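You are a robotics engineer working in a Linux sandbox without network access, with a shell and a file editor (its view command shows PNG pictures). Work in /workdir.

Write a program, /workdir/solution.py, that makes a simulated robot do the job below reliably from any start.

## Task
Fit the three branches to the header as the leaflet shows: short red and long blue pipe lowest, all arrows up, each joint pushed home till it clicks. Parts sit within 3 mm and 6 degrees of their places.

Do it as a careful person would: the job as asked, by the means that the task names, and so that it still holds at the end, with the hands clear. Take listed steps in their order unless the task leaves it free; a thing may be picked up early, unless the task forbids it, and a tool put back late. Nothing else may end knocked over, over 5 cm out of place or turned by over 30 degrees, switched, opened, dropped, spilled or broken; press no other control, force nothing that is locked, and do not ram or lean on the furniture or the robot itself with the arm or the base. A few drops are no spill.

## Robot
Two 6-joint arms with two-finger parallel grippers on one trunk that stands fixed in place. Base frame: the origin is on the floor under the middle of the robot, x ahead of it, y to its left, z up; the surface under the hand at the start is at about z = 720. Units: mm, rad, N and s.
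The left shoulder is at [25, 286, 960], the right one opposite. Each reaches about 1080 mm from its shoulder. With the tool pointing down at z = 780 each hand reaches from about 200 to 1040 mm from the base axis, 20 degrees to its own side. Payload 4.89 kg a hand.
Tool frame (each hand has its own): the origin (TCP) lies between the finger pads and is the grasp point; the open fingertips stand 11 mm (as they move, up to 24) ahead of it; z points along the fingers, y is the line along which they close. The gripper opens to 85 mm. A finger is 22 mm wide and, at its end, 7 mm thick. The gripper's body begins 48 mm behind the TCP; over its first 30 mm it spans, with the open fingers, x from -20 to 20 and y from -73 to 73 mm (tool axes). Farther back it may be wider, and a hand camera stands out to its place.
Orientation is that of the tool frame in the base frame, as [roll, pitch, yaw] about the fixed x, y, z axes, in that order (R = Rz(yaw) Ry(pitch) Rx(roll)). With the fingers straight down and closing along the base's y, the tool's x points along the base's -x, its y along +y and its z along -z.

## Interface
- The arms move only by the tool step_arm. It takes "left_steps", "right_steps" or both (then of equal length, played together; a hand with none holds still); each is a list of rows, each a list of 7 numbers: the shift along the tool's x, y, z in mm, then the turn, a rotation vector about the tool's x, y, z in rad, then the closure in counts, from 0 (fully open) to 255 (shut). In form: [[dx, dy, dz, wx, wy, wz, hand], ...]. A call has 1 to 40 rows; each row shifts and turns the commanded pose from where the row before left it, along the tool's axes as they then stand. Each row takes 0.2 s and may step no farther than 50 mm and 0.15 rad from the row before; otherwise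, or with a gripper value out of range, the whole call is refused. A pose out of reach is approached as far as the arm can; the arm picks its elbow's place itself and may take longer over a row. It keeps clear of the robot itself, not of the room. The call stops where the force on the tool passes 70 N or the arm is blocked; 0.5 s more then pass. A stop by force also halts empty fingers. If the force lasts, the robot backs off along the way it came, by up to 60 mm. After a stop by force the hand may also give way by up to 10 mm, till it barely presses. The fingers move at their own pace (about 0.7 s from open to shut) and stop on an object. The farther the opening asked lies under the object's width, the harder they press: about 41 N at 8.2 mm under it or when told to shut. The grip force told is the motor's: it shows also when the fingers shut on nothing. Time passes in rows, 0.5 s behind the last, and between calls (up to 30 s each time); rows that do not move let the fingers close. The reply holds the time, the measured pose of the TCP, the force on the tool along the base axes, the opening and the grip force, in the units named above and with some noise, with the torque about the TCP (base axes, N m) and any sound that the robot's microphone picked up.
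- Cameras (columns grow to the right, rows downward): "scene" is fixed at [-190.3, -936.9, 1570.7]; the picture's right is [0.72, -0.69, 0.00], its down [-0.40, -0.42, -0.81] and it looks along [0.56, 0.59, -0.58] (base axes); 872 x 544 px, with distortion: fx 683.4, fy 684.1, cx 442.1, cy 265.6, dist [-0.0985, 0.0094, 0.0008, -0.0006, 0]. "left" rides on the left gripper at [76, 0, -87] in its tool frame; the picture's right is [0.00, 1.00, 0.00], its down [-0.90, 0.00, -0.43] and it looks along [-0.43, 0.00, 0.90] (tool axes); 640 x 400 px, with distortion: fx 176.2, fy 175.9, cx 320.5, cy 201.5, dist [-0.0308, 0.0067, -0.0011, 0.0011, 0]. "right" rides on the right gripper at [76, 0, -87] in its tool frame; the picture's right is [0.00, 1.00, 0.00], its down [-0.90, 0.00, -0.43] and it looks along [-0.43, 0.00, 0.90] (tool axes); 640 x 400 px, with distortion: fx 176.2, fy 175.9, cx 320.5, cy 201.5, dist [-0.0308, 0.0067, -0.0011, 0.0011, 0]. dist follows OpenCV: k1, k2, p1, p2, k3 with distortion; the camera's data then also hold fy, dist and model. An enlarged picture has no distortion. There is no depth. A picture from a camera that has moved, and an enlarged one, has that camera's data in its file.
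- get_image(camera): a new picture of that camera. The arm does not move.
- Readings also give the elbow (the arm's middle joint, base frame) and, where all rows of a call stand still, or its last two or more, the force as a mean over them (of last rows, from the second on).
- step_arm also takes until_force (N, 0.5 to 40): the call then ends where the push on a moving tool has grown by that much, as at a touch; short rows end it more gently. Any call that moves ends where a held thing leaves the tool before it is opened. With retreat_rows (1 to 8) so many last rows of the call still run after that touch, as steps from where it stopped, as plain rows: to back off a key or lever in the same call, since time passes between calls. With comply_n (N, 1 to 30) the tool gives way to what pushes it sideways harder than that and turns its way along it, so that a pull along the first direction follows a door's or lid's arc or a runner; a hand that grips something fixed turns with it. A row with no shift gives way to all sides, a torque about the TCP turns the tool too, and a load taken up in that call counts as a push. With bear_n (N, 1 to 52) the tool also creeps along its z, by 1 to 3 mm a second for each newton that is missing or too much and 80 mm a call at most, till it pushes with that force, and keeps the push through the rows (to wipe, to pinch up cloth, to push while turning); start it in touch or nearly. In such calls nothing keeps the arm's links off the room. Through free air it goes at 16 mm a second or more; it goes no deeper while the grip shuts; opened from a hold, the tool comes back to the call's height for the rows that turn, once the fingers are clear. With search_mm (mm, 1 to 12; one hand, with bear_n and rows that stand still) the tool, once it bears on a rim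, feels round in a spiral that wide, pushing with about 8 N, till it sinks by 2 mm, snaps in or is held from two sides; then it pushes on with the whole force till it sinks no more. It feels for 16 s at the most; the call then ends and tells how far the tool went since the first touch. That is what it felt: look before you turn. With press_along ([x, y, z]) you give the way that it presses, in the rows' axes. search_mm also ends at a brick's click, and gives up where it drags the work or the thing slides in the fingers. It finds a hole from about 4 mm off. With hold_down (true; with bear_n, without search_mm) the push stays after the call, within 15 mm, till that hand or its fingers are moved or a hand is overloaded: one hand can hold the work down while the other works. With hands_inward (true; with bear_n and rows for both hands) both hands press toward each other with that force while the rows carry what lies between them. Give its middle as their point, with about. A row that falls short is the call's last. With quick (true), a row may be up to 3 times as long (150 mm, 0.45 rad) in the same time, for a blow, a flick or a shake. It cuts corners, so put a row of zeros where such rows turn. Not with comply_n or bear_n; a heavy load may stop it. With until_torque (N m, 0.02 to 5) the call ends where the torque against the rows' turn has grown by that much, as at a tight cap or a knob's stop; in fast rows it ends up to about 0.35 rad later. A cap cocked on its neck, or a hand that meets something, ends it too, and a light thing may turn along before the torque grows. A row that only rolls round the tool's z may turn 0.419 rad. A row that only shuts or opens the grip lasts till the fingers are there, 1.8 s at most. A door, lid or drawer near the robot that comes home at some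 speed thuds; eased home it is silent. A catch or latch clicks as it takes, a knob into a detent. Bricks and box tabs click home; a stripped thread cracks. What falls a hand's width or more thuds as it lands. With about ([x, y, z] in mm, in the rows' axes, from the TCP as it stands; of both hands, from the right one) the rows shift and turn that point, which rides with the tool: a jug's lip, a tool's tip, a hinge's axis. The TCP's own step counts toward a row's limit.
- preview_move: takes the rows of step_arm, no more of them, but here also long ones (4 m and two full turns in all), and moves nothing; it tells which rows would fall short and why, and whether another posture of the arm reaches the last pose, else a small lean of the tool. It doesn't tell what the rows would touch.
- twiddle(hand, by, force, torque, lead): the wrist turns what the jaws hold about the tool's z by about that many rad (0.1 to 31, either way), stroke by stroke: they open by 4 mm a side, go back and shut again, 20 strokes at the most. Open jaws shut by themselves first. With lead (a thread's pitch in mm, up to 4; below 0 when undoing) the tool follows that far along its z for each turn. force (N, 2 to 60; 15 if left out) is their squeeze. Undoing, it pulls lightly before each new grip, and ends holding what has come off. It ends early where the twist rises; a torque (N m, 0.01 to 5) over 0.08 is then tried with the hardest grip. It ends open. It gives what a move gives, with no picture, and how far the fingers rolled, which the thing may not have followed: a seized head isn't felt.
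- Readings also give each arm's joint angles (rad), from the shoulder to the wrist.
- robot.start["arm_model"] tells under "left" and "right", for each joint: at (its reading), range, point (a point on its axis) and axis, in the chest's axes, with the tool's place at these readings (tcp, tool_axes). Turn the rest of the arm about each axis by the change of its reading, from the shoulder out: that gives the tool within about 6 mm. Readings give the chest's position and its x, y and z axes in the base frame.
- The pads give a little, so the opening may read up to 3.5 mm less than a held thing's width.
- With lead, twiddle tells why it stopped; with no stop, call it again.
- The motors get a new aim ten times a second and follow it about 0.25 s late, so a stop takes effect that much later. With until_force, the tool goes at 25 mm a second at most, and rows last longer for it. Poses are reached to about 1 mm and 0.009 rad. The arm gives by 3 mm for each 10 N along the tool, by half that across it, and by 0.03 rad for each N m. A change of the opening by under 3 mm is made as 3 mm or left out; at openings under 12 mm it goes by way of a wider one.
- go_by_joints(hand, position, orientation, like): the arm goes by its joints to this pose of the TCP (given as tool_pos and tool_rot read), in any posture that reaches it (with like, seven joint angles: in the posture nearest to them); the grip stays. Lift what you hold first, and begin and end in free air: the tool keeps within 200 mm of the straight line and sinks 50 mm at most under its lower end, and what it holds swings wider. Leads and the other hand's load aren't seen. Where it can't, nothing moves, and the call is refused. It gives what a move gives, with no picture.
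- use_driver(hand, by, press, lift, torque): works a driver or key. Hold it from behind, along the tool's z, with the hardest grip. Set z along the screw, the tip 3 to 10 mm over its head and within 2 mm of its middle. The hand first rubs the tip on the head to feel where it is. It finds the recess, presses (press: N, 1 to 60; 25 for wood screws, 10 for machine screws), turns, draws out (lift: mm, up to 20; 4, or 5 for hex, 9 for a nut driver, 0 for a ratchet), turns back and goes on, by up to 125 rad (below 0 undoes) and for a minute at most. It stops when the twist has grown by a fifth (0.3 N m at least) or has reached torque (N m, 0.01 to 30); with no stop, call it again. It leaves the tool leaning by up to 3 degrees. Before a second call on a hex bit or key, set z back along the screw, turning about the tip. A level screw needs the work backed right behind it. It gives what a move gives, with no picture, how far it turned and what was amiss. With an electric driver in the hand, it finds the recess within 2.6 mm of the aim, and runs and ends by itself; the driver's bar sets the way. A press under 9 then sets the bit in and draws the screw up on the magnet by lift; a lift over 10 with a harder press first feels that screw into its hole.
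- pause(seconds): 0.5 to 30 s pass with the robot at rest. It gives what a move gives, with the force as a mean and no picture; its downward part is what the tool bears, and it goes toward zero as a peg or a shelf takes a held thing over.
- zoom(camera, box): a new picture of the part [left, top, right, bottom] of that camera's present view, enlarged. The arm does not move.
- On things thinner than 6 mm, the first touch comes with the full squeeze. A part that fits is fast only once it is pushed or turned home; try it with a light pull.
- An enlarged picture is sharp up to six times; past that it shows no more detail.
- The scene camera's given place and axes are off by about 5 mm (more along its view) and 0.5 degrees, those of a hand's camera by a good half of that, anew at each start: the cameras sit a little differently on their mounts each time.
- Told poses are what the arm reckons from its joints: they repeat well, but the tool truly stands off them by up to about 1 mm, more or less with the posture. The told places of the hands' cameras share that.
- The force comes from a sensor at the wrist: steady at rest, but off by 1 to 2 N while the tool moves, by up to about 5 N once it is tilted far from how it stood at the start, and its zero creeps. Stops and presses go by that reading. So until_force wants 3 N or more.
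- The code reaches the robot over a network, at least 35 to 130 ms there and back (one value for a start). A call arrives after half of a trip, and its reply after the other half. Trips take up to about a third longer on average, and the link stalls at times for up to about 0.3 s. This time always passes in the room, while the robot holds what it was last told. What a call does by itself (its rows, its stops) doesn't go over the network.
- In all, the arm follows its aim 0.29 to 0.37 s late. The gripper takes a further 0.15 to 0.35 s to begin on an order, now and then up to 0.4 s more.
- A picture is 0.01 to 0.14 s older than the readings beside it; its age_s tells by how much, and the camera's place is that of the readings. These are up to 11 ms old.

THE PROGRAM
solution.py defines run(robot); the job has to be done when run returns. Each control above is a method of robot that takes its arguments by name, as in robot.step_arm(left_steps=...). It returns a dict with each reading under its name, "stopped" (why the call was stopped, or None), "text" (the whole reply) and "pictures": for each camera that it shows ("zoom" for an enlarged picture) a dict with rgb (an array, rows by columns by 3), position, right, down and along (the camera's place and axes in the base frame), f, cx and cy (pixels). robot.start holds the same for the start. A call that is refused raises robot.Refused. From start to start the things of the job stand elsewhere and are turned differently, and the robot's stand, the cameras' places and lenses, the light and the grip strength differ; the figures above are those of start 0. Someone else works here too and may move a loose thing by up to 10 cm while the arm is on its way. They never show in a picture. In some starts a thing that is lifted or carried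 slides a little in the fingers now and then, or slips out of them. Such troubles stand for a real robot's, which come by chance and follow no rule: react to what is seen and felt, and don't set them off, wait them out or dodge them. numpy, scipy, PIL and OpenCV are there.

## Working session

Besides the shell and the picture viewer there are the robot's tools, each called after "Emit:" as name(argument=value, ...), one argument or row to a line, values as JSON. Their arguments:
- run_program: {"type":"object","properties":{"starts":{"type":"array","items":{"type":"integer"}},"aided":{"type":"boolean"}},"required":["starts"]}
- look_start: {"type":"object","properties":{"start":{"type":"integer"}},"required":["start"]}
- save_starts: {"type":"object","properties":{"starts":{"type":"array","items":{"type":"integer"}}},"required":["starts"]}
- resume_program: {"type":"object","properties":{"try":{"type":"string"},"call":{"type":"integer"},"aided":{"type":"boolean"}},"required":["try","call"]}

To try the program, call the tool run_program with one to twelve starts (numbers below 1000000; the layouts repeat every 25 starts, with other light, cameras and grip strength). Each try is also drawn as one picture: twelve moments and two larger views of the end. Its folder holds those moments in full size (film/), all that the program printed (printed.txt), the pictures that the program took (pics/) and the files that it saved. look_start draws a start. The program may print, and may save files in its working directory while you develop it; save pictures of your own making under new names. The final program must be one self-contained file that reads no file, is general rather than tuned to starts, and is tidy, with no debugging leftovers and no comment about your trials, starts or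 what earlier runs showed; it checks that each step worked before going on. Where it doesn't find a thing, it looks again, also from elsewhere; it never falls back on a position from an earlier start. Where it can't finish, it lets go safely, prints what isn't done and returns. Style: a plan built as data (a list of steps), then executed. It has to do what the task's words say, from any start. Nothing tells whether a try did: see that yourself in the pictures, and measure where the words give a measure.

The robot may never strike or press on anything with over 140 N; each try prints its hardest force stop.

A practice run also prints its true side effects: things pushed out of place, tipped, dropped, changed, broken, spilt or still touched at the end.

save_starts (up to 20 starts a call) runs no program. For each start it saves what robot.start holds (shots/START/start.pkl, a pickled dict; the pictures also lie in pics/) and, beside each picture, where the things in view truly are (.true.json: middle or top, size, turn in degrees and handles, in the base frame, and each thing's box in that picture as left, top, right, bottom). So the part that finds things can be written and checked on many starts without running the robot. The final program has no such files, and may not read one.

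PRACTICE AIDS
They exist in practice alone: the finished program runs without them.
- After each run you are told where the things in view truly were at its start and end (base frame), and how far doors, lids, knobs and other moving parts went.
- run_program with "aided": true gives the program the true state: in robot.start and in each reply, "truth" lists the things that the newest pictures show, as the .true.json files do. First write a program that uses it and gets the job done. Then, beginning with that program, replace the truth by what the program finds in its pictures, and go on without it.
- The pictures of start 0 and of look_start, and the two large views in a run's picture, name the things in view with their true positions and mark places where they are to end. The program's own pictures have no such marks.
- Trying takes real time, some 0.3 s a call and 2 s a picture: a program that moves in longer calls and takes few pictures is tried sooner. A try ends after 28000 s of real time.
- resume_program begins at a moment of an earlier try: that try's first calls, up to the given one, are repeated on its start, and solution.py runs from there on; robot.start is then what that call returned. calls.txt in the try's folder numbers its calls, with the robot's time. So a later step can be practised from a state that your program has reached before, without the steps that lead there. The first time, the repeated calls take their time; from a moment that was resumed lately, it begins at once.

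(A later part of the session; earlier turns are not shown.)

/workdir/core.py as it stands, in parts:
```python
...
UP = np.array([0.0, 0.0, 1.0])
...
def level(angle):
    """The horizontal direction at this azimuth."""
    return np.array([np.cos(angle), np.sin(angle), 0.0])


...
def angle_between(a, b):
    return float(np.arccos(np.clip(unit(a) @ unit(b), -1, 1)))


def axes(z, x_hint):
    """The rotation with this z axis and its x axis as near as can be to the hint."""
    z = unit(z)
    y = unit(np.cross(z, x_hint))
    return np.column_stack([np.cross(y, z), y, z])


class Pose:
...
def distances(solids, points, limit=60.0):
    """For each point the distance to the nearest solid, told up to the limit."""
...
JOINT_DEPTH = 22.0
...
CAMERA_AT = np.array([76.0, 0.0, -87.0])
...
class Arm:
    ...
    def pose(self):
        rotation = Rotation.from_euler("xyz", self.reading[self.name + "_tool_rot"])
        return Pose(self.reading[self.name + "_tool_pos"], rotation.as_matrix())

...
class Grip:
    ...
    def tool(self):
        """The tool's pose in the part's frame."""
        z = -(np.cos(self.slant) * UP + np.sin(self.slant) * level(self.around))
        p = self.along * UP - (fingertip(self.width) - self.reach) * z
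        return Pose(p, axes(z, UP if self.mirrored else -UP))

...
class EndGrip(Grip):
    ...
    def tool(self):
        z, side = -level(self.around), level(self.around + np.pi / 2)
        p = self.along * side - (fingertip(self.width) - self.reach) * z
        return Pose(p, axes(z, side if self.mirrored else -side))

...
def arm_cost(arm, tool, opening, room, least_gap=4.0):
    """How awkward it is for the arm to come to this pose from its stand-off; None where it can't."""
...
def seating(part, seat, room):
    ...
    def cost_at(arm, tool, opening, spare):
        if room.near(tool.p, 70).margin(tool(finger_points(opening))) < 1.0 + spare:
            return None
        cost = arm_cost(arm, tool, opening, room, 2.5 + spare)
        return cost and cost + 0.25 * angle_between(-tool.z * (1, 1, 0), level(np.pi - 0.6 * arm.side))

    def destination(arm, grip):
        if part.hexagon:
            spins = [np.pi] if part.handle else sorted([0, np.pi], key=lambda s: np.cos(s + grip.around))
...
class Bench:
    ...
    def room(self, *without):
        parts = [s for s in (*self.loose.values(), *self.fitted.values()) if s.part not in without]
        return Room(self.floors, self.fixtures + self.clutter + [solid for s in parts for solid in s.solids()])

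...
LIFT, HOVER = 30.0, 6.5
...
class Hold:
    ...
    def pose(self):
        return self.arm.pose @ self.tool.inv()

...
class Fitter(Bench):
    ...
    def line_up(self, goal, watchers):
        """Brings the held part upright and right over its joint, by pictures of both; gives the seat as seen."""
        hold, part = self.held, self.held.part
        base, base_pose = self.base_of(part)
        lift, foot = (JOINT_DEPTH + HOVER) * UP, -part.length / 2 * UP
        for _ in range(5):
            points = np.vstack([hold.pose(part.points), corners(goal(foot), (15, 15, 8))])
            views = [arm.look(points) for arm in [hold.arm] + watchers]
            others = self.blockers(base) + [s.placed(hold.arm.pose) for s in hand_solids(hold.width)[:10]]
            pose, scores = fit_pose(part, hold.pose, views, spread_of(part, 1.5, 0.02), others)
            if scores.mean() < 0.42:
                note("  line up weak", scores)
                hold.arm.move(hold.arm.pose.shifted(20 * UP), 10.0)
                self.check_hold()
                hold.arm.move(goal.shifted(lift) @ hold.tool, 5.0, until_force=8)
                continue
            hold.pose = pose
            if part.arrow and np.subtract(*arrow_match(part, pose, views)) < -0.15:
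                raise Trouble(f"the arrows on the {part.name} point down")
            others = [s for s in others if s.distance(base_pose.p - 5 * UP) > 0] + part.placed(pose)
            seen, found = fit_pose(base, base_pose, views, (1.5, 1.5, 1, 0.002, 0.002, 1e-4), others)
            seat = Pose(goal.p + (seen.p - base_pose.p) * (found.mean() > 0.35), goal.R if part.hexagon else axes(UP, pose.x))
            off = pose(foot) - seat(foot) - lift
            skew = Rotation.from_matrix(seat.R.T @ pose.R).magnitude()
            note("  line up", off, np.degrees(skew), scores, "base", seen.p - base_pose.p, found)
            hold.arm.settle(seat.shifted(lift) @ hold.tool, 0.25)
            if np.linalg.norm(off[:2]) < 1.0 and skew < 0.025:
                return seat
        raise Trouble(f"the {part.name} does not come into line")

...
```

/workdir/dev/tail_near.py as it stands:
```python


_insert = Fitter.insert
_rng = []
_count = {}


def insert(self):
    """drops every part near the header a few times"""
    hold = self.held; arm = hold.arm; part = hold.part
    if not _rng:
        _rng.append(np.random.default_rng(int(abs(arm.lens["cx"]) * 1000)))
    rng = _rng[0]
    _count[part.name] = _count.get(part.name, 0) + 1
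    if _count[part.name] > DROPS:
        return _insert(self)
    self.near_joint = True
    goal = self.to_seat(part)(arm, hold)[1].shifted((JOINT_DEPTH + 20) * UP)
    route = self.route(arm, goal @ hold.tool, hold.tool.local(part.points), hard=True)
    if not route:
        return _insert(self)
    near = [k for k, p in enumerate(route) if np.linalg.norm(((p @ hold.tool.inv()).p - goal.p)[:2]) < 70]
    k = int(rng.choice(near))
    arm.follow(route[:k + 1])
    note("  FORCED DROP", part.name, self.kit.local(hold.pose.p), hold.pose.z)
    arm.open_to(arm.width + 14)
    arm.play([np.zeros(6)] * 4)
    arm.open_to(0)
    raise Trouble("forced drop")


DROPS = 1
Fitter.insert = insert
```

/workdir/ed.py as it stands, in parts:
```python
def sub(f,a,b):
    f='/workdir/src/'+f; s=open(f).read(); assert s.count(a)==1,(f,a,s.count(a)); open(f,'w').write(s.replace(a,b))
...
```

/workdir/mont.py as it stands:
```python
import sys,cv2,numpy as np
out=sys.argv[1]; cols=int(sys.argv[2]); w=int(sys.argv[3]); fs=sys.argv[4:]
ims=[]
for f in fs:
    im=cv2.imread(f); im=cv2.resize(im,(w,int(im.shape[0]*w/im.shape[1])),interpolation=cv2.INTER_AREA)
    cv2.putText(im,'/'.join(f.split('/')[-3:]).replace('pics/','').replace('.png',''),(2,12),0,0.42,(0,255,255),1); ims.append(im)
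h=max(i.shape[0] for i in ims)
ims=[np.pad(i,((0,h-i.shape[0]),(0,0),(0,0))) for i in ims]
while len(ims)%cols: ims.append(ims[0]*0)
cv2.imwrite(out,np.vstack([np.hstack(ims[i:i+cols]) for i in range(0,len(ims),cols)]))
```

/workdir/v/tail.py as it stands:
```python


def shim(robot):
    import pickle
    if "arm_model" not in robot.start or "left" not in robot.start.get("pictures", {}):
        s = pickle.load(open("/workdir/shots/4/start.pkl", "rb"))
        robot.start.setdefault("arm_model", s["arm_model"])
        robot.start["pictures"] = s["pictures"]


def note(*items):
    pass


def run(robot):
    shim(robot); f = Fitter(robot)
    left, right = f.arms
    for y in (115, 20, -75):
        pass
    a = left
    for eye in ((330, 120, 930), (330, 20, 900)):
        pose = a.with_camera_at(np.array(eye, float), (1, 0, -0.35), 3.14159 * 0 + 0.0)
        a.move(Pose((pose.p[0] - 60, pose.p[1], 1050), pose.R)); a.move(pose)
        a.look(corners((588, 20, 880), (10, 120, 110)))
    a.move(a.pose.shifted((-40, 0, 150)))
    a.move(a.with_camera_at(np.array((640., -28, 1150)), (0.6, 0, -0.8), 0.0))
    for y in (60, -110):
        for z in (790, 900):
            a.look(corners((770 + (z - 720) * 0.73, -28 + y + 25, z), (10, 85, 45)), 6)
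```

Emit:
run_program(
  starts=[179,182,184,185],
)

```text
start 179: the program ran to its end; ended at 1320 s after 775 calls; force stops 0; side effects: none; picture: runs/029_start179/film.png
truly, at the start (base frame, mm): short red pipe middle [474.0, 157.0, 743.0], turned -120.0 degrees; check valve middle [440.0, 18.0, 734.0], turned 168.0 degrees; long red pipe middle [481.0, 271.0, 743.0], turned 31.0 degrees; red stop end middle [514.0, -393.0, 734.0], turned 175.0 degrees; long blue pipe middle [720.0, 337.0, 743.0], turned 139.0 degrees; ball valve middle [722.0, -323.0, 746.0], turned -47.0 degrees; short blue pipe middle [715.0, 264.0, 743.0], turned -29.0 degrees; blue stop end middle [475.0, -332.0, 746.0], turned -94.0 degrees; thick grey pipe middle [481.0, 85.0, 743.0], turned 36.0 degrees; pipe reducer middle [591.0, -360.0, 739.0], turned -33.0 degrees; thin grey pipe middle [598.0, 340.0, 780.0], turned -90.0 degrees; white stop end middle [494.0, -122.0, 742.0], turned -14.0 degrees; header stand middle [588.0, 20.0, 768.0], turned -90.0 degrees; header kit board middle [598.0, 20.0, 737.0], turned -90.0 degrees; air vent middle [560.0, 524.0, 762.0], turned -90.0 degrees; blue thermometer middle [498.0, 524.0, 743.0], turned -90.0 degrees
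truly, at the end (base frame, mm): short red pipe middle [588.0, 115.0, 815.0], turned 168.0 degrees; check valve middle [588.0, 115.0, 860.0], turned 90.0 degrees; long red pipe middle [588.0, 115.0, 917.0], turned -173.0 degrees; red stop end middle [588.0, 115.0, 957.0], turned -62.0 degrees; long blue pipe middle [588.0, 20.0, 826.0], turned 158.0 degrees; ball valve middle [581.0, 20.0, 885.0], turned -89.0 degrees; short blue pipe middle [588.0, 20.0, 934.0], turned 118.0 degrees; blue stop end middle [588.0, 20.0, 963.0], turned -135.0 degrees; thick grey pipe middle [588.0, -75.0, 815.0], turned -156.0 degrees; pipe reducer middle [588.0, -75.0, 855.0], turned -132.0 degrees; thin grey pipe middle [588.0, -75.0, 906.0], turned 15.0 degrees; white stop end middle [588.0, -75.0, 946.0], turned -157.0 degrees; red thermometer middle [498.0, 596.0, 743.0], turned -90.0 degrees; blue valve cap middle [483.0, 665.0, 735.0], turned -90.0 degrees; blue valve cap middle [483.0, 730.0, 735.0], turned -90.0 degrees; air vent middle [560.0, 596.0, 762.0], turned -90.0 degrees
fit the check valve to the red branch: the part slipped out of the left hand
fit the red stop end to the red branch: the red stop end has moved
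All three branches are fitted.

start 182: the program ran to its end; ended at 1394 s after 824 calls; force stops 0; side effects: none; picture: runs/029_start182/film.png
truly, at the start (base frame, mm): short red pipe middle [704.0, 404.0, 731.0], turned 86.0 degrees; check valve middle [485.0, -196.0, 734.0], turned -139.0 degrees; long red pipe middle [555.0, 381.0, 743.0], turned -91.0 degrees; red stop end middle [522.0, -301.0, 746.0], turned 165.0 degrees; long blue pipe middle [760.0, 416.0, 731.0], turned 74.0 degrees; ball valve middle [554.0, -242.0, 746.0], turned 99.0 degrees; short blue pipe middle [542.0, 111.0, 743.0], turned 68.0 degrees; blue stop end middle [544.0, -108.0, 746.0], turned -32.0 degrees; thick grey pipe middle [432.0, 294.0, 731.0], turned 177.0 degrees; pipe reducer middle [606.0, -427.0, 733.0], turned -36.0 degrees; thin grey pipe middle [648.0, 340.0, 780.0], turned -90.0 degrees; white stop end middle [703.0, -340.0, 742.0], turned -172.0 degrees; header stand middle [638.0, 20.0, 768.0], turned -90.0 degrees; header kit board middle [648.0, 20.0, 737.0], turned -90.0 degrees; blue thermometer middle [548.0, 524.0, 743.0], turned -90.0 degrees; air vent middle [610.0, 524.0, 762.0], turned -90.0 degrees
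truly, at the end (base frame, mm): short red pipe middle [638.0, 115.0, 815.0], turned -136.0 degrees; check valve middle [638.0, 115.0, 860.0], turned -90.0 degrees; long red pipe middle [638.0, 115.0, 917.0], turned 133.0 degrees; red stop end middle [638.0, 115.0, 957.0], turned -123.0 degrees; long blue pipe middle [638.0, 20.0, 826.0], turned 174.0 degrees; ball valve middle [632.0, 20.0, 885.0], turned -89.0 degrees; short blue pipe middle [638.0, 20.0, 934.0], turned -137.0 degrees; blue stop end middle [638.0, 20.0, 963.0], turned -137.0 degrees; thick grey pipe middle [638.0, -75.0, 815.0], turned 147.0 degrees; pipe reducer middle [638.0, -75.0, 855.0], turned -55.0 degrees; thin grey pipe middle [638.0, -75.0, 906.0], turned 40.0 degrees; white stop end middle [638.0, -75.0, 946.0], turned -129.0 degrees; red thermometer middle [548.0, 596.0, 743.0], turned -90.0 degrees; blue valve cap middle [533.0, 665.0, 735.0], turned -90.0 degrees; blue valve cap middle [533.0, 730.0, 735.0], turned -90.0 degrees; blue thermometer middle [548.0, 524.0, 743.0], turned -90.0 degrees
fit the red stop end to the red branch: the part slipped out of the right hand
fit the red stop end to the red branch: the part slipped out of the left hand
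All three branches are fitted.

start 184: the program ran to its end; ended at 1386 s after 779 calls; force stops 0; side effects: none; picture: runs/029_start184/film.png
truly, at the start (base frame, mm): short red pipe middle [748.0, 279.0, 738.0], turned -68.0 degrees; check valve middle [624.0, -350.0, 734.0], turned 70.0 degrees; long red pipe middle [376.0, 446.0, 731.0], turned -177.0 degrees; red stop end middle [557.0, -166.0, 746.0], turned 158.0 degrees; long blue pipe middle [716.0, 344.0, 743.0], turned 146.0 degrees; ball valve middle [716.0, -267.0, 746.0], turned 112.0 degrees; short blue pipe middle [484.0, 181.0, 743.0], turned -44.0 degrees; blue stop end middle [469.0, -18.0, 746.0], turned -43.0 degrees; thick grey pipe middle [488.0, 293.0, 743.0], turned 6.0 degrees; pipe reducer middle [741.0, -183.0, 739.0], turned 59.0 degrees; thin grey pipe middle [598.0, 390.0, 780.0], turned -90.0 degrees; white stop end middle [483.0, -106.0, 742.0], turned 56.0 degrees; air vent middle [560.0, 574.0, 762.0], turned -90.0 degrees; blue thermometer middle [498.0, 574.0, 743.0], turned -90.0 degrees; header kit board middle [598.0, 70.0, 737.0], turned -90.0 degrees; header stand middle [588.0, 70.0, 768.0], turned -90.0 degrees
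truly, at the end (base frame, mm): short red pipe middle [588.0, 165.0, 815.0], turned 72.0 degrees; check valve middle [588.0, 165.0, 860.0], turned -90.0 degrees; long red pipe middle [588.0, 165.0, 917.0], turned -57.0 degrees; red stop end middle [588.0, 165.0, 957.0], turned 167.0 degrees; long blue pipe middle [588.0, 70.0, 826.0], turned 158.0 degrees; ball valve middle [582.0, 70.0, 885.0], turned -90.0 degrees; short blue pipe middle [588.0, 70.0, 934.0], turned 135.0 degrees; blue stop end middle [588.0, 70.0, 963.0], turned -168.0 degrees; thick grey pipe middle [588.0, -25.0, 815.0], turned -78.0 degrees; pipe reducer middle [588.0, -25.0, 855.0], turned -169.0 degrees; thin grey pipe middle [588.0, -25.0, 906.0], turned 14.0 degrees; white stop end middle [588.0, -25.0, 946.0], turned -148.0 degrees; red thermometer middle [498.0, 646.0, 743.0], turned -90.0 degrees; blue thermometer middle [498.0, 574.0, 743.0], turned -90.0 degrees; blue valve cap middle [483.0, 715.0, 735.0], turned -90.0 degrees; air vent middle [560.0, 646.0, 762.0], turned -90.0 degrees
fit the check valve to the red branch: the check valve does not come into line
All three branches are fitted.

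start 185: the program ran to its end; ended at 1328 s after 783 calls; force stops 0; side effects: none; picture: runs/029_start185/film.png
truly, at the start (base frame, mm): short red pipe middle [769.0, 460.0, 731.0], turned -118.0 degrees; check valve middle [825.0, -337.0, 734.0], turned 26.0 degrees; long red pipe middle [563.0, 129.0, 743.0], turned -7.0 degrees; red stop end middle [690.0, -442.0, 738.0], turned -74.0 degrees; long blue pipe middle [520.0, 64.0, 743.0], turned 172.0 degrees; ball valve middle [527.0, -398.0, 746.0], turned -113.0 degrees; short blue pipe middle [697.0, 389.0, 731.0], turned -111.0 degrees; blue stop end middle [666.0, -276.0, 746.0], turned -113.0 degrees; thick grey pipe middle [539.0, 229.0, 743.0], turned 159.0 degrees; pipe reducer middle [745.0, -271.0, 745.0], turned -154.0 degrees; thin grey pipe middle [648.0, 290.0, 780.0], turned -90.0 degrees; white stop end middle [551.0, -116.0, 742.0], turned -115.0 degrees; header stand middle [638.0, -30.0, 768.0], turned -90.0 degrees; header kit board middle [648.0, -30.0, 737.0], turned -90.0 degrees; air vent middle [610.0, 474.0, 762.0], turned -90.0 degrees; blue thermometer middle [548.0, 474.0, 743.0], turned -90.0 degrees
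truly, at the end (base frame, mm): short red pipe middle [638.0, 65.0, 815.0], turned -96.0 degrees; check valve middle [638.0, 65.0, 860.0], turned -90.0 degrees; long red pipe middle [638.0, 65.0, 917.0], turned 150.0 degrees; red stop end middle [638.0, 65.0, 957.0], turned 98.0 degrees; long blue pipe middle [638.0, -30.0, 826.0], turned 156.0 degrees; ball valve middle [632.0, -30.0, 885.0], turned -90.0 degrees; short blue pipe middle [638.0, -30.0, 934.0], turned 21.0 degrees; blue stop end middle [638.0, -30.0, 963.0], turned 160.0 degrees; thick grey pipe middle [638.0, -125.0, 815.0], turned -171.0 degrees; pipe reducer middle [638.0, -125.0, 855.0], turned -112.0 degrees; thin grey pipe middle [638.0, -125.0, 906.0], turned 46.0 degrees; white stop end middle [638.0, -125.0, 946.0], turned -157.0 degrees; blue valve cap middle [533.0, 680.0, 735.0], turned -90.0 degrees; blue valve cap middle [533.0, 615.0, 735.0], turned -90.0 degrees; red thermometer middle [548.0, 546.0, 743.0], turned -90.0 degrees; blue valve cap middle [598.0, 680.0, 735.0], turned -90.0 degrees
All three branches are fitted.
```

```bash
cd /workdir && grep -n -A60 "fit the check valve" runs/029_start184/notes.txt | head -90
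```

```text
79:== fit the check valve to the red branch 506.0
80-  faces [-0.05  0.88   nan   nan   nan  0.83]
81-  inspect check valve [  34.85 -419.84   14.57] [ 0.94 -0.35  0.  ] 0.69 0.6
82-  pick check valve right Grip 2.16 s 26.57 th 48.0 reach 6 False open 43
83-  last look [ 0.64 -0.17  0.  ] [0.71]
84-  down [ 0.57  0.4  -0.07] False [-3.2 -0.6  1.2]
85-  shut 26.6 27.0 [-3.  -0.3  1.3] 41.7
86-  in hand [-0.34  0.39  1.13] 1.36 [0.8]
87-  in hand [ 0.1   1.13 -0.35] 0.95 [0.59]
88-  line up [-1.82  0.36 -0.62] 2.05 [0.76 0.73] base [ 1.23  1.56 -0.25] [0.02 0.84]
89-  line up [-1.2  -0.56  0.67] 0.68 [0.71 0.69] base [ 0.37  1.28 -0.62] [0.02 0.8 ]
90-  line up [ 1.05  0.39 -0.28] 0.43 [0.75 0.7 ] base [ 0.11  1.28 -0.55] [0.04 0.82]
91-  line up [-2.62 -0.92 -0.62] 0.5 [0.72 0.68] base [ 2.24  1.82 -0.  ] [0.01 1.06]
92-  line up [1.12 0.66 0.64] 0.3 [0.75 0.71] base [ 0.49  1.31 -1.14] [0.02 0.81]
93:!! fit the check valve to the red branch: the check valve does not come into line
94-  in hand [-0.36 -0.77 -0.69] 1.44 [0.84]
95-  laid [-0.74 -0.89 -0.12] False [-176.     28.     14.01]
96:== fit the check valve to the red branch 629.0
97-  faces [-0.   -0.08  0.39  0.37   nan   nan]
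98-  faces [ 0.01  0.28 -0.18   nan   nan   nan]
99-  faces [0.02 0.1  0.28  nan  nan  nan]
100-  faces [ nan  nan 0.36 0.04 0.07  nan]
101-  propped check valve 2 [ 2.18 -7.5  -3.28 -0.09  0.14 -0.99  0.1 ] [-0.12 -2.56  4.27 -0.01 -0.04 -1.    0.03] [ 4.67 -6.28 21.37 -0.06  0.27 -0.96  0.08] [ 18.7  -40.82   4.28   0.2    0.97  -0.15   0.13]
102-  faces [ nan  nan  nan 0.88 0.01 0.83]
103-  faces [ nan  nan  nan 0.   0.21 0.21]
104-  faces [  nan   nan   nan -0.1  -0.02  0.36]
105-  faces [  nan   nan   nan   nan -0.15  0.15]
106-  faces [  nan   nan   nan -0.03  0.45 -0.2 ]
107-  found long red pipe [-213.31  376.19   11.78] [ 0.05 -1.    0.02] 0.86 0.3
108-  found short blue pipe [-104.25  111.74   22.8 ] [-0.68 -0.74  0.01] 0.83 0.31
109-  found thin grey pipe [  9.55 319.27  61.65] [-0.    0.02  1.  ] 0.64 0.06
110-  found check valve [-178.17   27.28   13.64] [-0.01 -1.   -0.  ] 0.59 0.5
111-  found reducer [ 153.17 -253.32   19.77] [-0.96 -0.22  0.17] 0.72 0.15
112-  found red stop end [ -30.98 -236.26   26.32] [0.38 0.92 0.04] 0.84 0.66
113-  found blue stop end [-118.81  -87.09   25.61] [0.67 0.75 0.02] 0.79 0.61
114-  found white stop end [-105.48 -175.97   22.27] [ 0.82 -0.58 -0.04] 0.75 0.16
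115-  faces [0.03 0.88  nan  nan  nan 0.87]
116-  inspect check valve [-178.71   27.39   14.82] [-0.01 -1.   -0.  ] 0.79 0.63
117-  pick check valve left Grip 1.42 s 26.57 th 62.0 reach 6 False open 43
118-  last look [-0.1   0.05 -0.  ] [0.79]
119-  down [0.29 0.15 0.23] False [-0.1 -0.3  0.7]
120-  shut 26.6 27.0 [-0.4 -0.4  1.3] 42.1
121-  in hand [-0.15 -0.86  1.03] 1.29 [0.92]
122-  in hand [-0.95  0.32  0.85] 0.55 [0.84]
123-  line up [ 0.64  0.36 -1.07] 0.5 [0.77 0.73] base [-0.39  0.58  1.18] [0.69 0.86]
124-  lower 19.64 8 [0.3  0.64 8.4 ] [ 0.1 -0.8 -0.1] False False
125-  lower 6.9 8 [0.8  0.94 1.8 ] [ 0.2 -0.3  0.9] False False
126-  spin -0.02 [0.73 0.69]
127-  in joint [-0.08  0.94  2.78] 0.6 spin -0.03 [0.81 0.66]
128-  pressed [ 0.12 -0.77 -3.16] [-1.1  0.4  3.4] True True
129-  in joint [-0.13  0.63  0.9 ] 0.27 spin -0.0 [0.74 0.68]
130-== fit the reducer to the white branch 787.2
131-  inspect reducer [ 153.19 -253.05   19.96] [-0.95 -0.23  0.2 ] 0.57 0.19
132-  pick reducer right Grip 1.38 s 11.59 th 62.0 reach 6 True open 36
133-  last look [-1.55 -0.07  0.  ] [0.53]
134-  down [ 0.04  0.11 -0.11] False [ 0.4 -0.9  0.7]
135-  shut 19.4 20.0 [ 0.4 -0.9  2. ] 41.8
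136-  in hand [-2.67  0.5   2.84] 0.16 [0.74]
137-  in hand [-1.5   0.72  0.92] 0.61 [0.67]
138-  line up [-0.91  1.17  2.42] 0.95 [0.43 0.75] base [-1.07 -0.94  0.91] [0.55 0.77]
139-  line up [-0.12  0.04  0.89] 0.47 [0.44 0.75] base [-1.03 -0.95  1.03] [0.52 0.8 ]
140-  lower 21.11 8 [ 0.23 -0.08  8.31] [ 3.  -3.1 -1.7] False False
141-  lower 13.81 26 [-0.31 -0.4   0.91] [ 0.3 -5.9 13.6] False False
142-  lower 6.41 34 [-0.65 -0.34  0.02] [-0.6 -6.8 25.5] False True
143-  in joint [-0.44 -0.57  1.41] 0.29 spin -0.0 [0.67 0.73]
144-== fit the short blue pipe to the blue branch 859.9
145-  inspect short blue pipe [-104.8   112.08   24.03] [-0.68 -0.73 -0.  ] 0.86 0.42
146-  pick short blue pipe left Grip 0.37 s 6.92 th 62.0 reach 6 False open 38
147-  last look [-0.08  0.02 -0.  ] [0.91]
148-  down [ 0.33 -0.5  -0.23] False [-0.1  0.2  0. ]
149-  shut 21.6 22.0 [-0.3  0.8 -0.6] 41.8
150-  in hand [-0.31 -1.08  1.77] 0.53 [1.09]
151-  in hand [-0.41 -0.43  1.01] 0.66 [0.92]
152-  line up [-0.53  0.72 -0.6 ] 0.62 [0.77 0.67] base [-0.1  -0.31  1.07] [0.7  0.69]
153-  lower 20.41 8 [ 0.57 -0.17  8.11] [ 0.6  1.7 -0.7] False False
154-  lower 13.61 26 [0.11 0.04 1.09] [-1.2  3.3 14.8] False False
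155-  lower 6.59 34 [-0.44  0.16  0.29] [-0.1  3.3 30.4] False True
156-  in joint [ 0.14 -0.11  1.1 ] 0.21 spin 0.0 [1.01 0.77]
```

```bash
cd /workdir && for s in 179 182 184 185; do echo "== $s"; grep -E "found|inspect" runs/029_start$s/notes.txt | awk '{print}' | head -30; done | cut -c1-130 | head -64
```

```text
== 179
  found short red pipe [-113.72  136.41   24.08] [-0.89  0.46 -0.  ] 0.91 0.26
  found long red pipe [-106.57  250.13   23.14] [-0.5   0.87 -0.  ] 0.9 0.27
  found short blue pipe [127.03 243.8   22.74] [-0.49 -0.87 -0.01] 0.82 0.3
  found long blue pipe [132.19 316.71  23.06] [-0.64 -0.77  0.01] 0.89 0.3
  found thick grey pipe [-107.38   64.29   24.36] [ 0.56 -0.83  0.  ] 0.59 0.23
  found thin grey pipe [ 10.21 319.83  60.24] [-0.01  0.    1.  ] 0.69 0.14
  found check valve [-149.73   -1.63   14.74] [-0.2  -0.98  0.  ] 0.48 0.52
  found ball valve [ 134.62 -337.05   26.18] [-1.    0.08  0.  ] 0.72 0.57
  found reducer [   2.92 -380.3    19.68] [-0.27  0.94  0.21] 0.61 0.15
  found red stop end [ -74.52 -412.26   13.65] [0.1  0.99 0.04] 0.76 0.59
  found blue stop end [-111.4  -353.2    24.57] [ 0.99 -0.04  0.14] 0.85 0.76
  found white stop end [ -94.69 -142.7    22.67] [-0.24 -0.97  0.05] 0.75 0.18
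  inspect long blue pipe [131.61 316.65  23.44] [-0.64 -0.77  0.  ] 0.94 0.46
  inspect short red pipe [-113.86  137.02   23.62] [-0.89  0.46 -0.  ] 0.99 0.38
  inspect thick grey pipe [-106.61   64.69   23.57] [ 0.57 -0.82  0.01] 0.77 0.41
  inspect ball valve [ 135.01 -337.16   26.35] [-1.    0.08 -0.  ] 0.77 0.64
  inspect check valve [-147.81   -1.67   14.61] [-0.2  -0.98  0.  ] 0.85 0.62
  found long red pipe [-106.43  250.15   23.34] [-0.5   0.87  0.  ] 0.92 0.27
  found short blue pipe [127.19 243.64  22.81] [-0.49 -0.87 -0.  ] 0.81 0.27
  found thin grey pipe [ 10.38 319.39  60.34] [-0.01  0.01  1.  ] 0.69 0.12
  found check valve [-160.85  129.25   15.15] [-0.92 -0.4   0.01] 0.71 0.56
  found reducer [   3.14 -380.27   19.87] [-0.28  0.94  0.2 ] 0.63 0.15
  found red stop end [ -74.38 -412.27   13.68] [0.1  0.99 0.05] 0.75 0.57
  found blue stop end [-111.44 -353.24   24.79] [ 0.99 -0.04  0.14] 0.87 0.77
  found white stop end [ -94.69 -142.65   22.47] [-0.24 -0.97  0.04] 0.76 0.19
  inspect check valve [-161.01  129.55   14.56] [-0.91 -0.41 -0.01] 0.81 0.62
  inspect reducer [   3.36 -380.31   19.79] [-0.27  0.93  0.23] 0.68 0.28
  inspect short blue pipe [126.76 243.7   23.07] [-0.49 -0.87  0.  ] 0.86 0.44
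  inspect long red pipe [-107.1   251.01   23.06] [-0.5   0.87 -0.01] 1.06 0.42
  inspect thin grey pipe [  9.7  320.13  60.94] [-0.  0.  1.] 0.73 0.37
== 182
  found short red pipe [ 66.69 383.32  12.05] [-1.    0.08 -0.06] 0.91 0.3
  found long red pipe [-82.18 361.76  24.01] [-1.   -0.01 -0.02] 0.84 0.24
  found short blue pipe [-96.    91.39  22.48] [-0.92  0.4  -0.01] 0.84 0.26
  found long blue pipe [122.96 396.95  11.39] [-0.96  0.28 -0.  ] 0.86 0.28
  found thick grey pipe [-205.9   275.17    9.83] [0.05 1.   0.  ] 0.71 0.22
  found thin grey pipe [ 10.29 319.94  60.4 ] [-0.    0.01  1.  ] 0.72 0.12
  found check valve [-152.27 -217.1    13.39] [ 0.65 -0.76  0.07] 0.63 0.55
  found ball valve [ -83.64 -268.82   25.61] [ 0.99  0.12 -0.01] 0.68 0.54
  found reducer [ -34.83 -447.19    9.48] [ 0.57  0.8  -0.17] 0.54 0.02
  found red stop end [-116.01 -320.78   25.61] [0.27 0.96 0.03] 0.81 0.63
  found blue stop end [ -93.33 -127.22   25.57] [0.53 0.84 0.08] 0.83 0.67
  found white stop end [  64.85 -361.17   21.87] [ 0.14 -0.99  0.05] 0.77 0.17
  inspect long blue pipe [122.39 396.55  11.19] [-0.96  0.28  0.  ] 1.04 0.38
  inspect short red pipe [ 65.86 383.54  11.3 ] [-1.    0.08 -0.  ] 0.95 0.45
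  inspect short red pipe [191.42 188.58  11.23] [0.72 0.7  0.  ] 1.02 0.45
  inspect thick grey pipe [-206.04  274.73   11.72] [ 0.05  1.   -0.  ] 0.78 0.44
  inspect ball valve [ -83.46 -268.74   26.36] [ 0.99  0.12 -0.  ] 0.8 0.62
  inspect check valve [-152.44 -216.28   13.75] [ 0.65 -0.76 -0.  ] 0.74 0.61
  inspect reducer [ -32.21 -447.07   13.2 ] [ 0.58  0.81 -0.1 ] 0.7 0.23
  inspect short blue pipe [-95.86  91.    23.39] [-0.92  0.4  -0.  ] 0.95 0.45
  inspect long red pipe [-82.55 361.1   23.11] [-1.   -0.   -0.01] 0.98 0.37
  inspect thin grey pipe [  9.91 320.18  60.79] [-0. -0.  1.] 0.73 0.36
  inspect blue stop end [ -93.85 -128.     25.41] [0.52 0.85 0.03] 0.72 0.62
  inspect red stop end [-115.88 -320.78   26.61] [0.26 0.96 0.01] 0.82 0.66
  found red stop end [-85.09 585.76  14.31] [0.06 1.   0.07] 0.32 0.04
  found white stop end [  65.15 -361.19   22.11] [ 0.14 -0.99  0.05] 0.78 0.17
  inspect red stop end [-84.08 583.03  14.7 ] [-0.01 -1.   -0.07] 0.19 0.04
  inspect red stop end [ -88.23 -130.65   30.38] [ 0. -0. -1.] 0.7 0.6
  found red stop end [-200.55  -13.24   13.37] [ 0.18 -0.98  0.05] 0.76 0.6
  found white stop end [  64.93 -361.17   21.73] [ 0.13 -0.99  0.04] 0.76 0.16
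== 184
  found short red pipe [159.68 209.07  17.9 ] [-0.87 -0.43  0.22] 0.96 0.32
```

```bash
cd /workdir && grep -n "zoom" runs/029_start184/calls.txt | awk -F' ' '{print}' | sed -n 1,200p | cut -c1-110 | awk '$0 ~ /5[5-9][0-9]\./' | head -20; ls runs/029_start184/pics | head -5; ls runs/029_start184/pics | wc -l; head -3 runs/029_start184/calls.txt | cut -c1-200
```

```text
317:317 574.6 s zoom
321:321 584.6 s zoom
322:322 584.8 s zoom
327:327 588.9 s zoom
328:328 589.1 s zoom
333:333 593.3 s zoom
334:334 593.5 s zoom
339:339 597.6 s zoom
340:340 597.8 s zoom
000_left.json
000_left.png
000_right.json
000_right.png
000_scene.json
386
1 0.1 s preview_move
2 1.9 s step_arm
3 2.0 s zoom
```

```bash
cd /workdir && n=$(grep zoom runs/029_start184/calls.txt | awk '$1<=321' | wc -l); echo $n; ls runs/029_start184/pics/*.png | sed -n "$((n+1)),$((n+8))p"
```

```text
78
runs/029_start184/pics/352_zoom.png
runs/029_start184/pics/360_zoom.png
runs/029_start184/pics/364_zoom.png
runs/029_start184/pics/365_zoom.png
runs/029_start184/pics/370_zoom.png
runs/029_start184/pics/371_zoom.png
runs/029_start184/pics/376_zoom.png
runs/029_start184/pics/377_zoom.png
```

```bash
cd /workdir && p=runs/029_start184/pics; python3 mont.py /tmp/m1.png 2 640 $p/360_zoom.png $p/364_zoom.png $p/365_zoom.png $p/376_zoom.png
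```

```text
(no output)
```

View /tmp/m1.png

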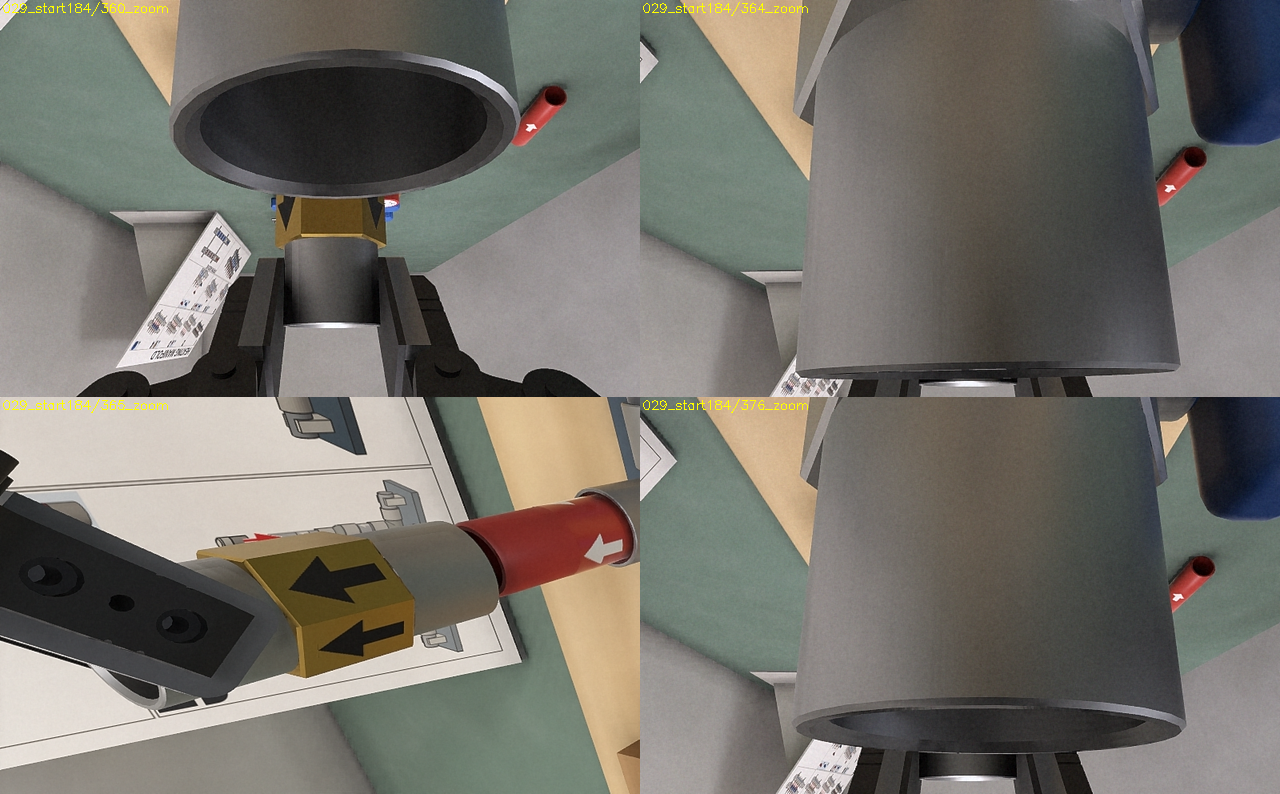

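```bash
cd /workdir && cat ed.py && python3 - <<'E'
from ed import *
sub('f_grip','''        cost = arm_cost(arm, tool, opening, room, 2.5 + spare)
        return cost and cost + 0.25 * angle_between(-tool.z * (1, 1, 0), level(np.pi - 0.6 * arm.side))
''','''        cost = arm_cost(arm, tool, opening, room, 2.5 + spare)
        sight = np.linspace(seat.p - part.length / 2 * UP, tool(CAMERA_AT), 12)[3:] + (JOINT_DEPTH + 5) * UP
        blind = cost and distances(room.things, sight, 5.0).min() < 2
        return cost and cost + 1.2 * blind + 0.25 * angle_between(-tool.z * (1, 1, 0), level(np.pi - 0.6 * arm.side))
''')
sub('h_work','''        lift, foot = (JOINT_DEPTH + HOVER) * UP, -part.length / 2 * UP
        for _ in range(5):
''','''        lift, foot, shifts = (JOINT_DEPTH + HOVER) * UP, -part.length / 2 * UP, []
        for attempt in range(5):
''')
sub('h_work','''            seat = Pose(goal.p + (seen.p - base_pose.p) * (found.mean() > 0.35), goal.R if part.hexagon else axes(UP, pose.x))
''','''            shifts.append((seen.p - base_pose.p) * (found.mean() > 0.35))
            seat = Pose(goal.p + np.mean(shifts, 0), goal.R if part.hexagon else axes(UP, pose.x))
''')
sub('h_work','''np.linalg.norm(off[:2]) < 1.0 and skew < 0.025''','''np.linalg.norm(off[:2]) < 1.0 + 0.15 * attempt and skew < 0.025''')
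E
cat src/z_run.py dev/tail_near.py > /tmp/tail.py; ./build.sh /tmp/tail.py; python3 -c "import solution"; cd dev && timeout 500 python3 t_plan.py 0 3 | tail -50 | cut -c1-150
```

```text
def sub(f,a,b):
    f='/workdir/src/'+f; s=open(f).read(); assert s.count(a)==1,(f,a,s.count(a)); open(f,'w').write(s.replace(a,b))
def between(f,a,b,new):
    f='/workdir/src/'+f; s=open(f).read(); i=s.index(a); j=s.index(b,i) if b else len(s); open(f,'w').write(s[:i]+new+s[j:])
25 1.1l 0.6l M1.1G 2.1r 2.9l 0.7r 0.4r 1.7l 0.8l 1.1r 0.5r 0.4r t23
26 0.3l M0.8G M2.1E M1.4G M0.9G 0.8r 0.6l 2.4l 0.7l 1.6r M1.2G 2.5r t46
27 0.7l M0.7G M1.8G M2.1G 2.4l 1.0r 0.6l 1.3r 0.8l 0.4r 1.4r M0.4G t64Traceback (most recent call last):
  File "<stdin>", line 2, in <module>
  File "/workdir/ed.py", line 2, in sub
    f='/workdir/src/'+f; s=open(f).read(); assert s.count(a)==1,(f,a,s.count(a)); open(f,'w').write(s.replace(a,b))
                           ~~~~^^^
FileNotFoundError: [Errno 2] No such file or directory: '/workdir/src/f_grip'
```

```bash
cd /workdir && python3 - <<'E'
from ed import *
sub('f_grip.py','''        cost = arm_cost(arm, tool, opening, room, 2.5 + spare)
        return cost and cost + 0.25 * angle_between(-tool.z * (1, 1, 0), level(np.pi - 0.6 * arm.side))
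''','''        cost = arm_cost(arm, tool, opening, room, 2.5 + spare)
        sight = np.linspace(seat.p - part.length / 2 * UP, tool(CAMERA_AT), 12)[3:] + (JOINT_DEPTH + 5) * UP
        blind = cost and distances(room.things, sight, 5.0).min() < 2
        return cost and cost + 1.2 * blind + 0.25 * angle_between(-tool.z * (1, 1, 0), level(np.pi - 0.6 * arm.side))
''')
sub('h_work.py','''        lift, foot = (JOINT_DEPTH + HOVER) * UP, -part.length / 2 * UP
        for _ in range(5):
''','''        lift, foot, shifts = (JOINT_DEPTH + HOVER) * UP, -part.length / 2 * UP, []
        for attempt in range(5):
''')
sub('h_work.py','''            seat = Pose(goal.p + (seen.p - base_pose.p) * (found.mean() > 0.35), goal.R if part.hexagon else axes(UP, pose.x))
''','''            shifts.append((seen.p - base_pose.p) * (found.mean() > 0.35))
            seat = Pose(goal.p + np.mean(shifts, 0), goal.R if part.hexagon else axes(UP, pose.x))
''')
sub('h_work.py','''np.linalg.norm(off[:2]) < 1.0 and skew < 0.025''','''np.linalg.norm(off[:2]) < 1.0 + 0.15 * attempt and skew < 0.025''')
E
cat src/z_run.py dev/tail_near.py > /tmp/tail.py; ./build.sh /tmp/tail.py; python3 -c "import solution"; cd dev && timeout 500 python3 t_plan.py 0 3 | tail -50 | cut -c1-150
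```

```text
25 1.1l 0.6l M1.1G 2.1r 2.9l 0.7r 0.4r 1.7l 0.8l 1.1r 0.5r 0.4r t25
26 0.3l M0.8G M2.1E M1.4G M0.9G 0.8r 0.6l 2.4l 0.7l 1.6r M1.2G 2.5r t48
27 0.7l M0.7G M1.8G M2.1G 2.4l 1.0r 0.6l 1.3r 0.8l 0.4r 1.4r M0.4G t63
```

```bash
cd /workdir && tail -5 solution.py
```

```text
    raise Trouble("forced drop")


DROPS = 1
Fitter.insert = insert
```

Emit:
run_program(
  starts=[176,177,184],
)

```text
start 176: the program ran to its end; ended at 2735 s after 1630 calls; force stops 0; side effects: none; picture: runs/030_start176/film.png
truly, at the start (base frame, mm): short red pipe middle [712.0, 323.0, 731.0], turned 23.0 degrees; check valve middle [586.0, -324.0, 746.0], turned 176.0 degrees; long red pipe middle [448.0, 53.0, 743.0], turned 162.0 degrees; red stop end middle [792.0, -241.0, 734.0], turned 18.0 degrees; long blue pipe middle [617.0, 474.0, 731.0], turned 79.0 degrees; ball valve middle [522.0, -370.0, 734.0], turned -89.0 degrees; short blue pipe middle [677.0, 276.0, 743.0], turned -164.0 degrees; blue stop end middle [444.0, -63.0, 746.0], turned -137.0 degrees; thick grey pipe middle [530.0, 380.0, 743.0], turned -99.0 degrees; pipe reducer middle [615.0, -432.0, 733.0], turned -100.0 degrees; thin grey pipe middle [548.0, 340.0, 780.0], turned -90.0 degrees; white stop end middle [462.0, -281.0, 742.0], turned 127.0 degrees; leaflet middle [824.0, -10.0, 853.0], turned -92.0 degrees; header stand middle [538.0, 20.0, 768.0], turned -90.0 degrees; header kit board middle [548.0, 20.0, 737.0], turned -90.0 degrees; air vent middle [510.0, 524.0, 762.0], turned -90.0 degrees
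truly, at the end (base frame, mm): short red pipe middle [538.0, 115.0, 815.0], turned -98.0 degrees; check valve middle [538.0, 115.0, 860.0], turned 89.0 degrees; long red pipe middle [538.0, 115.0, 917.0], turned -100.0 degrees; red stop end middle [538.0, 115.0, 957.0], turned 99.0 degrees; long blue pipe middle [538.0, 20.0, 826.0], turned 55.0 degrees; ball valve middle [532.0, 20.0, 885.0], turned -88.0 degrees; short blue pipe middle [538.0, 20.0, 934.0], turned 155.0 degrees; blue stop end middle [538.0, 20.0, 963.0], turned -35.0 degrees; thick grey pipe middle [538.0, -75.0, 815.0], turned 148.0 degrees; pipe reducer middle [538.0, -75.0, 855.0], turned -168.0 degrees; thin grey pipe middle [538.0, -75.0, 906.0], turned -9.0 degrees; white stop end middle [538.0, -75.0, 946.0], turned 150.0 degrees; red thermometer middle [448.0, 596.0, 743.0], turned -90.0 degrees; blue valve cap middle [433.0, 665.0, 735.0], turned -90.0 degrees; air vent middle [510.0, 596.0, 762.0], turned -90.0 degrees; blue valve cap middle [433.0, 730.0, 735.0], turned -90.0 degrees
fit the long blue pipe to the blue branch: forced drop
fit the short red pipe to the red branch: forced drop
fit the thick grey pipe to the white branch: forced drop
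fit the ball valve to the blue branch: forced drop
fit the check valve to the red branch: the part slipped out of the right hand
fit the check valve to the red branch: forced drop
fit the reducer to the white branch: forced drop
fit the short blue pipe to the blue branch: forced drop
fit the long red pipe to the red branch: forced drop
fit the thin grey pipe to the white branch: forced drop
fit the blue stop end to the blue branch: no free way for the left hand
fit the blue stop end to the blue branch: forced drop
fit the red stop end to the red branch: forced drop
fit the white stop end to the white branch: forced drop
All three branches are fitted.

start 177: the program ran to its end; ended at 4505 s after 3607 calls; force stops 0; side effects: none; picture: runs/030_start177/film.png
truly, at the start (base frame, mm): short red pipe middle [647.0, 319.0, 743.0], turned -116.0 degrees; check valve middle [430.0, -193.0, 746.0], turned 167.0 degrees; long red pipe middle [461.0, 145.0, 743.0], turned -161.0 degrees; red stop end middle [389.0, -150.0, 734.0], turned 170.0 degrees; long blue pipe middle [658.0, 197.0, 743.0], turned -175.0 degrees; ball valve middle [394.0, -386.0, 739.0], turned 162.0 degrees; short blue pipe middle [421.0, 54.0, 743.0], turned 0.0 degrees; blue stop end middle [662.0, -467.0, 734.0], turned 126.0 degrees; thick grey pipe middle [451.0, 300.0, 743.0], turned 0.0 degrees; pipe reducer middle [633.0, -295.0, 745.0], turned 123.0 degrees; thin grey pipe middle [548.0, 290.0, 780.0], turned -90.0 degrees; white stop end middle [436.0, -59.0, 742.0], turned -126.0 degrees; air vent middle [510.0, 474.0, 762.0], turned -90.0 degrees; blue thermometer middle [448.0, 474.0, 743.0], turned -90.0 degrees; air vent middle [510.0, 546.0, 762.0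], turned -90.0 degrees; header stand middle [538.0, -30.0, 768.0], turned -90.0 degrees
truly, at the end (base frame, mm): short red pipe middle [538.0, 65.0, 815.0], turned -58.0 degrees; check valve middle [538.0, 65.0, 860.0], turned -90.0 degrees; long red pipe middle [468.0, 156.0, 743.0], turned 5.0 degrees; red stop end middle [389.0, -150.0, 734.0], turned 170.0 degrees; long blue pipe middle [538.0, -30.0, 826.0], turned 68.0 degrees; short blue pipe middle [175.0, -29.0, 731.0], turned -170.0 degrees; blue stop end middle [662.0, -467.0, 734.0], turned 126.0 degrees; thick grey pipe middle [538.0, -125.0, 815.0], turned 169.0 degrees; pipe reducer middle [538.0, -125.0, 855.0], turned -134.0 degrees; thin grey pipe middle [548.0, 290.0, 780.0], turned -90.0 degrees; white stop end middle [436.0, -59.0, 742.0], turned -126.0 degrees; blue valve cap middle [433.0, 680.0, 735.0], turned -90.0 degrees; blue valve cap middle [433.0, 615.0, 735.0], turned -90.0 degrees; red thermometer middle [448.0, 546.0, 743.0], turned -90.0 degrees; air vent middle [510.0, 546.0, 762.0], turned -90.0 degrees; blue valve cap middle [498.0, 680.0, 735.0], turned -90.0 degrees
fit the long blue pipe to the blue branch: forced drop
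fit the short red pipe to the red branch: forced drop
fit the thick grey pipe to the white branch: forced drop
fit the ball valve to the blue branch: forced drop
fit the check valve to the red branch: forced drop
fit the check valve to the red branch: the part slipped out of the right hand
fit the reducer to the white branch: forced drop
fit the short blue pipe to the blue branch: the short blue pipe is not in sight
fit the short blue pipe to the blue branch: the short blue pipe is not in sight
fit the short blue pipe to the blue branch: the short blue pipe is not in sight
fit the short blue pipe to the blue branch: the short blue pipe is not in sight
fit the short blue pipe to the blue branch: the short blue pipe is not in sight
fit the short blue pipe to the blue branch: the short blue pipe is not in sight
fit the short blue pipe to the blue branch: the short blue pipe is not in sight
fit the short blue pipe to the blue branch: the short blue pipe is not in sight
Not done: fit the short blue pipe to the blue branch; fit the long red pipe to the red branch; fit the thin grey pipe to the white branch; fit the blue stop end to the blue branch; fit the red stop end to the red branch; fit the white stop end to the white branch

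start 184: the program ran to its end; ended at 4846 s after 3614 calls; force stops 0; side effects: riser cold end on the floor; picture: runs/030_start184/film.png
truly, at the start (base frame, mm): short red pipe middle [748.0, 279.0, 738.0], turned -68.0 degrees; check valve middle [624.0, -350.0, 734.0], turned 70.0 degrees; long red pipe middle [376.0, 446.0, 731.0], turned -177.0 degrees; red stop end middle [557.0, -166.0, 746.0], turned 158.0 degrees; long blue pipe middle [716.0, 344.0, 743.0], turned 146.0 degrees; ball valve middle [716.0, -267.0, 746.0], turned 112.0 degrees; short blue pipe middle [484.0, 181.0, 743.0], turned -44.0 degrees; blue stop end middle [469.0, -18.0, 746.0], turned -43.0 degrees; thick grey pipe middle [488.0, 293.0, 743.0], turned 6.0 degrees; pipe reducer middle [741.0, -183.0, 739.0], turned 59.0 degrees; thin grey pipe middle [598.0, 390.0, 780.0], turned -90.0 degrees; white stop end middle [483.0, -106.0, 742.0], turned 56.0 degrees; air vent middle [560.0, 574.0, 762.0], turned -90.0 degrees; blue thermometer middle [498.0, 574.0, 743.0], turned -90.0 degrees; header kit board middle [598.0, 70.0, 737.0], turned -90.0 degrees; header stand middle [588.0, 70.0, 768.0], turned -90.0 degrees
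truly, at the end (base frame, mm): short red pipe middle [588.0, 165.0, 815.0], turned 69.0 degrees; check valve middle [588.0, 165.0, 860.0], turned 89.0 degrees; long red pipe middle [588.0, 165.0, 917.0], turned 99.0 degrees; red stop end middle [557.0, -166.0, 746.0], turned 158.0 degrees; long blue pipe middle [588.0, 70.0, 826.0], turned 25.0 degrees; ball valve middle [581.0, 70.0, 885.0], turned -91.0 degrees; short blue pipe middle [588.0, 70.0, 934.0], turned 148.0 degrees; blue stop end middle [543.0, 338.0, 14.0], turned -113.0 degrees; thick grey pipe middle [588.0, -25.0, 815.0], turned 54.0 degrees; pipe reducer middle [588.0, -25.0, 855.0], turned 98.0 degrees; thin grey pipe middle [588.0, -25.0, 906.0], turned -61.0 degrees; white stop end middle [483.0, -106.0, 742.0], turned 56.0 degrees; red thermometer middle [498.0, 646.0, 743.0], turned -90.0 degrees; blue thermometer middle [498.0, 574.0, 743.0], turned -90.0 degrees; blue valve cap middle [483.0, 715.0, 735.0], turned -90.0 degrees; air vent middle [560.0, 646.0, 762.0], turned -90.0 degrees
fit the long blue pipe to the blue branch: forced drop
fit the short red pipe to the red branch: forced drop
fit the thick grey pipe to the white branch: forced drop
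fit the ball valve to the blue branch: forced drop
fit the check valve to the red branch: the check valve has moved
fit the check valve to the red branch: forced drop
fit the reducer to the white branch: forced drop
fit the short blue pipe to the blue branch: forced drop
fit the long red pipe to the red branch: forced drop
fit the thin grey pipe to the white branch: forced drop
fit the blue stop end to the blue branch: forced drop
fit the blue stop end to the blue branch: the blue stop end is not in sight
fit the blue stop end to the blue branch: the blue stop end is not in sight
fit the blue stop end to the blue branch: the blue stop end is not in sight
fit the blue stop end to the blue branch: the blue stop end is not in sight
fit the blue stop end to the blue branch: the blue stop end is not in sight
fit the blue stop end to the blue branch: the blue stop end is not in sight
fit the blue stop end to the blue branch: the blue stop end is not in sight
Not done: fit the blue stop end to the blue branch; fit the red stop end to the red branch; fit the white stop end to the white branch
```

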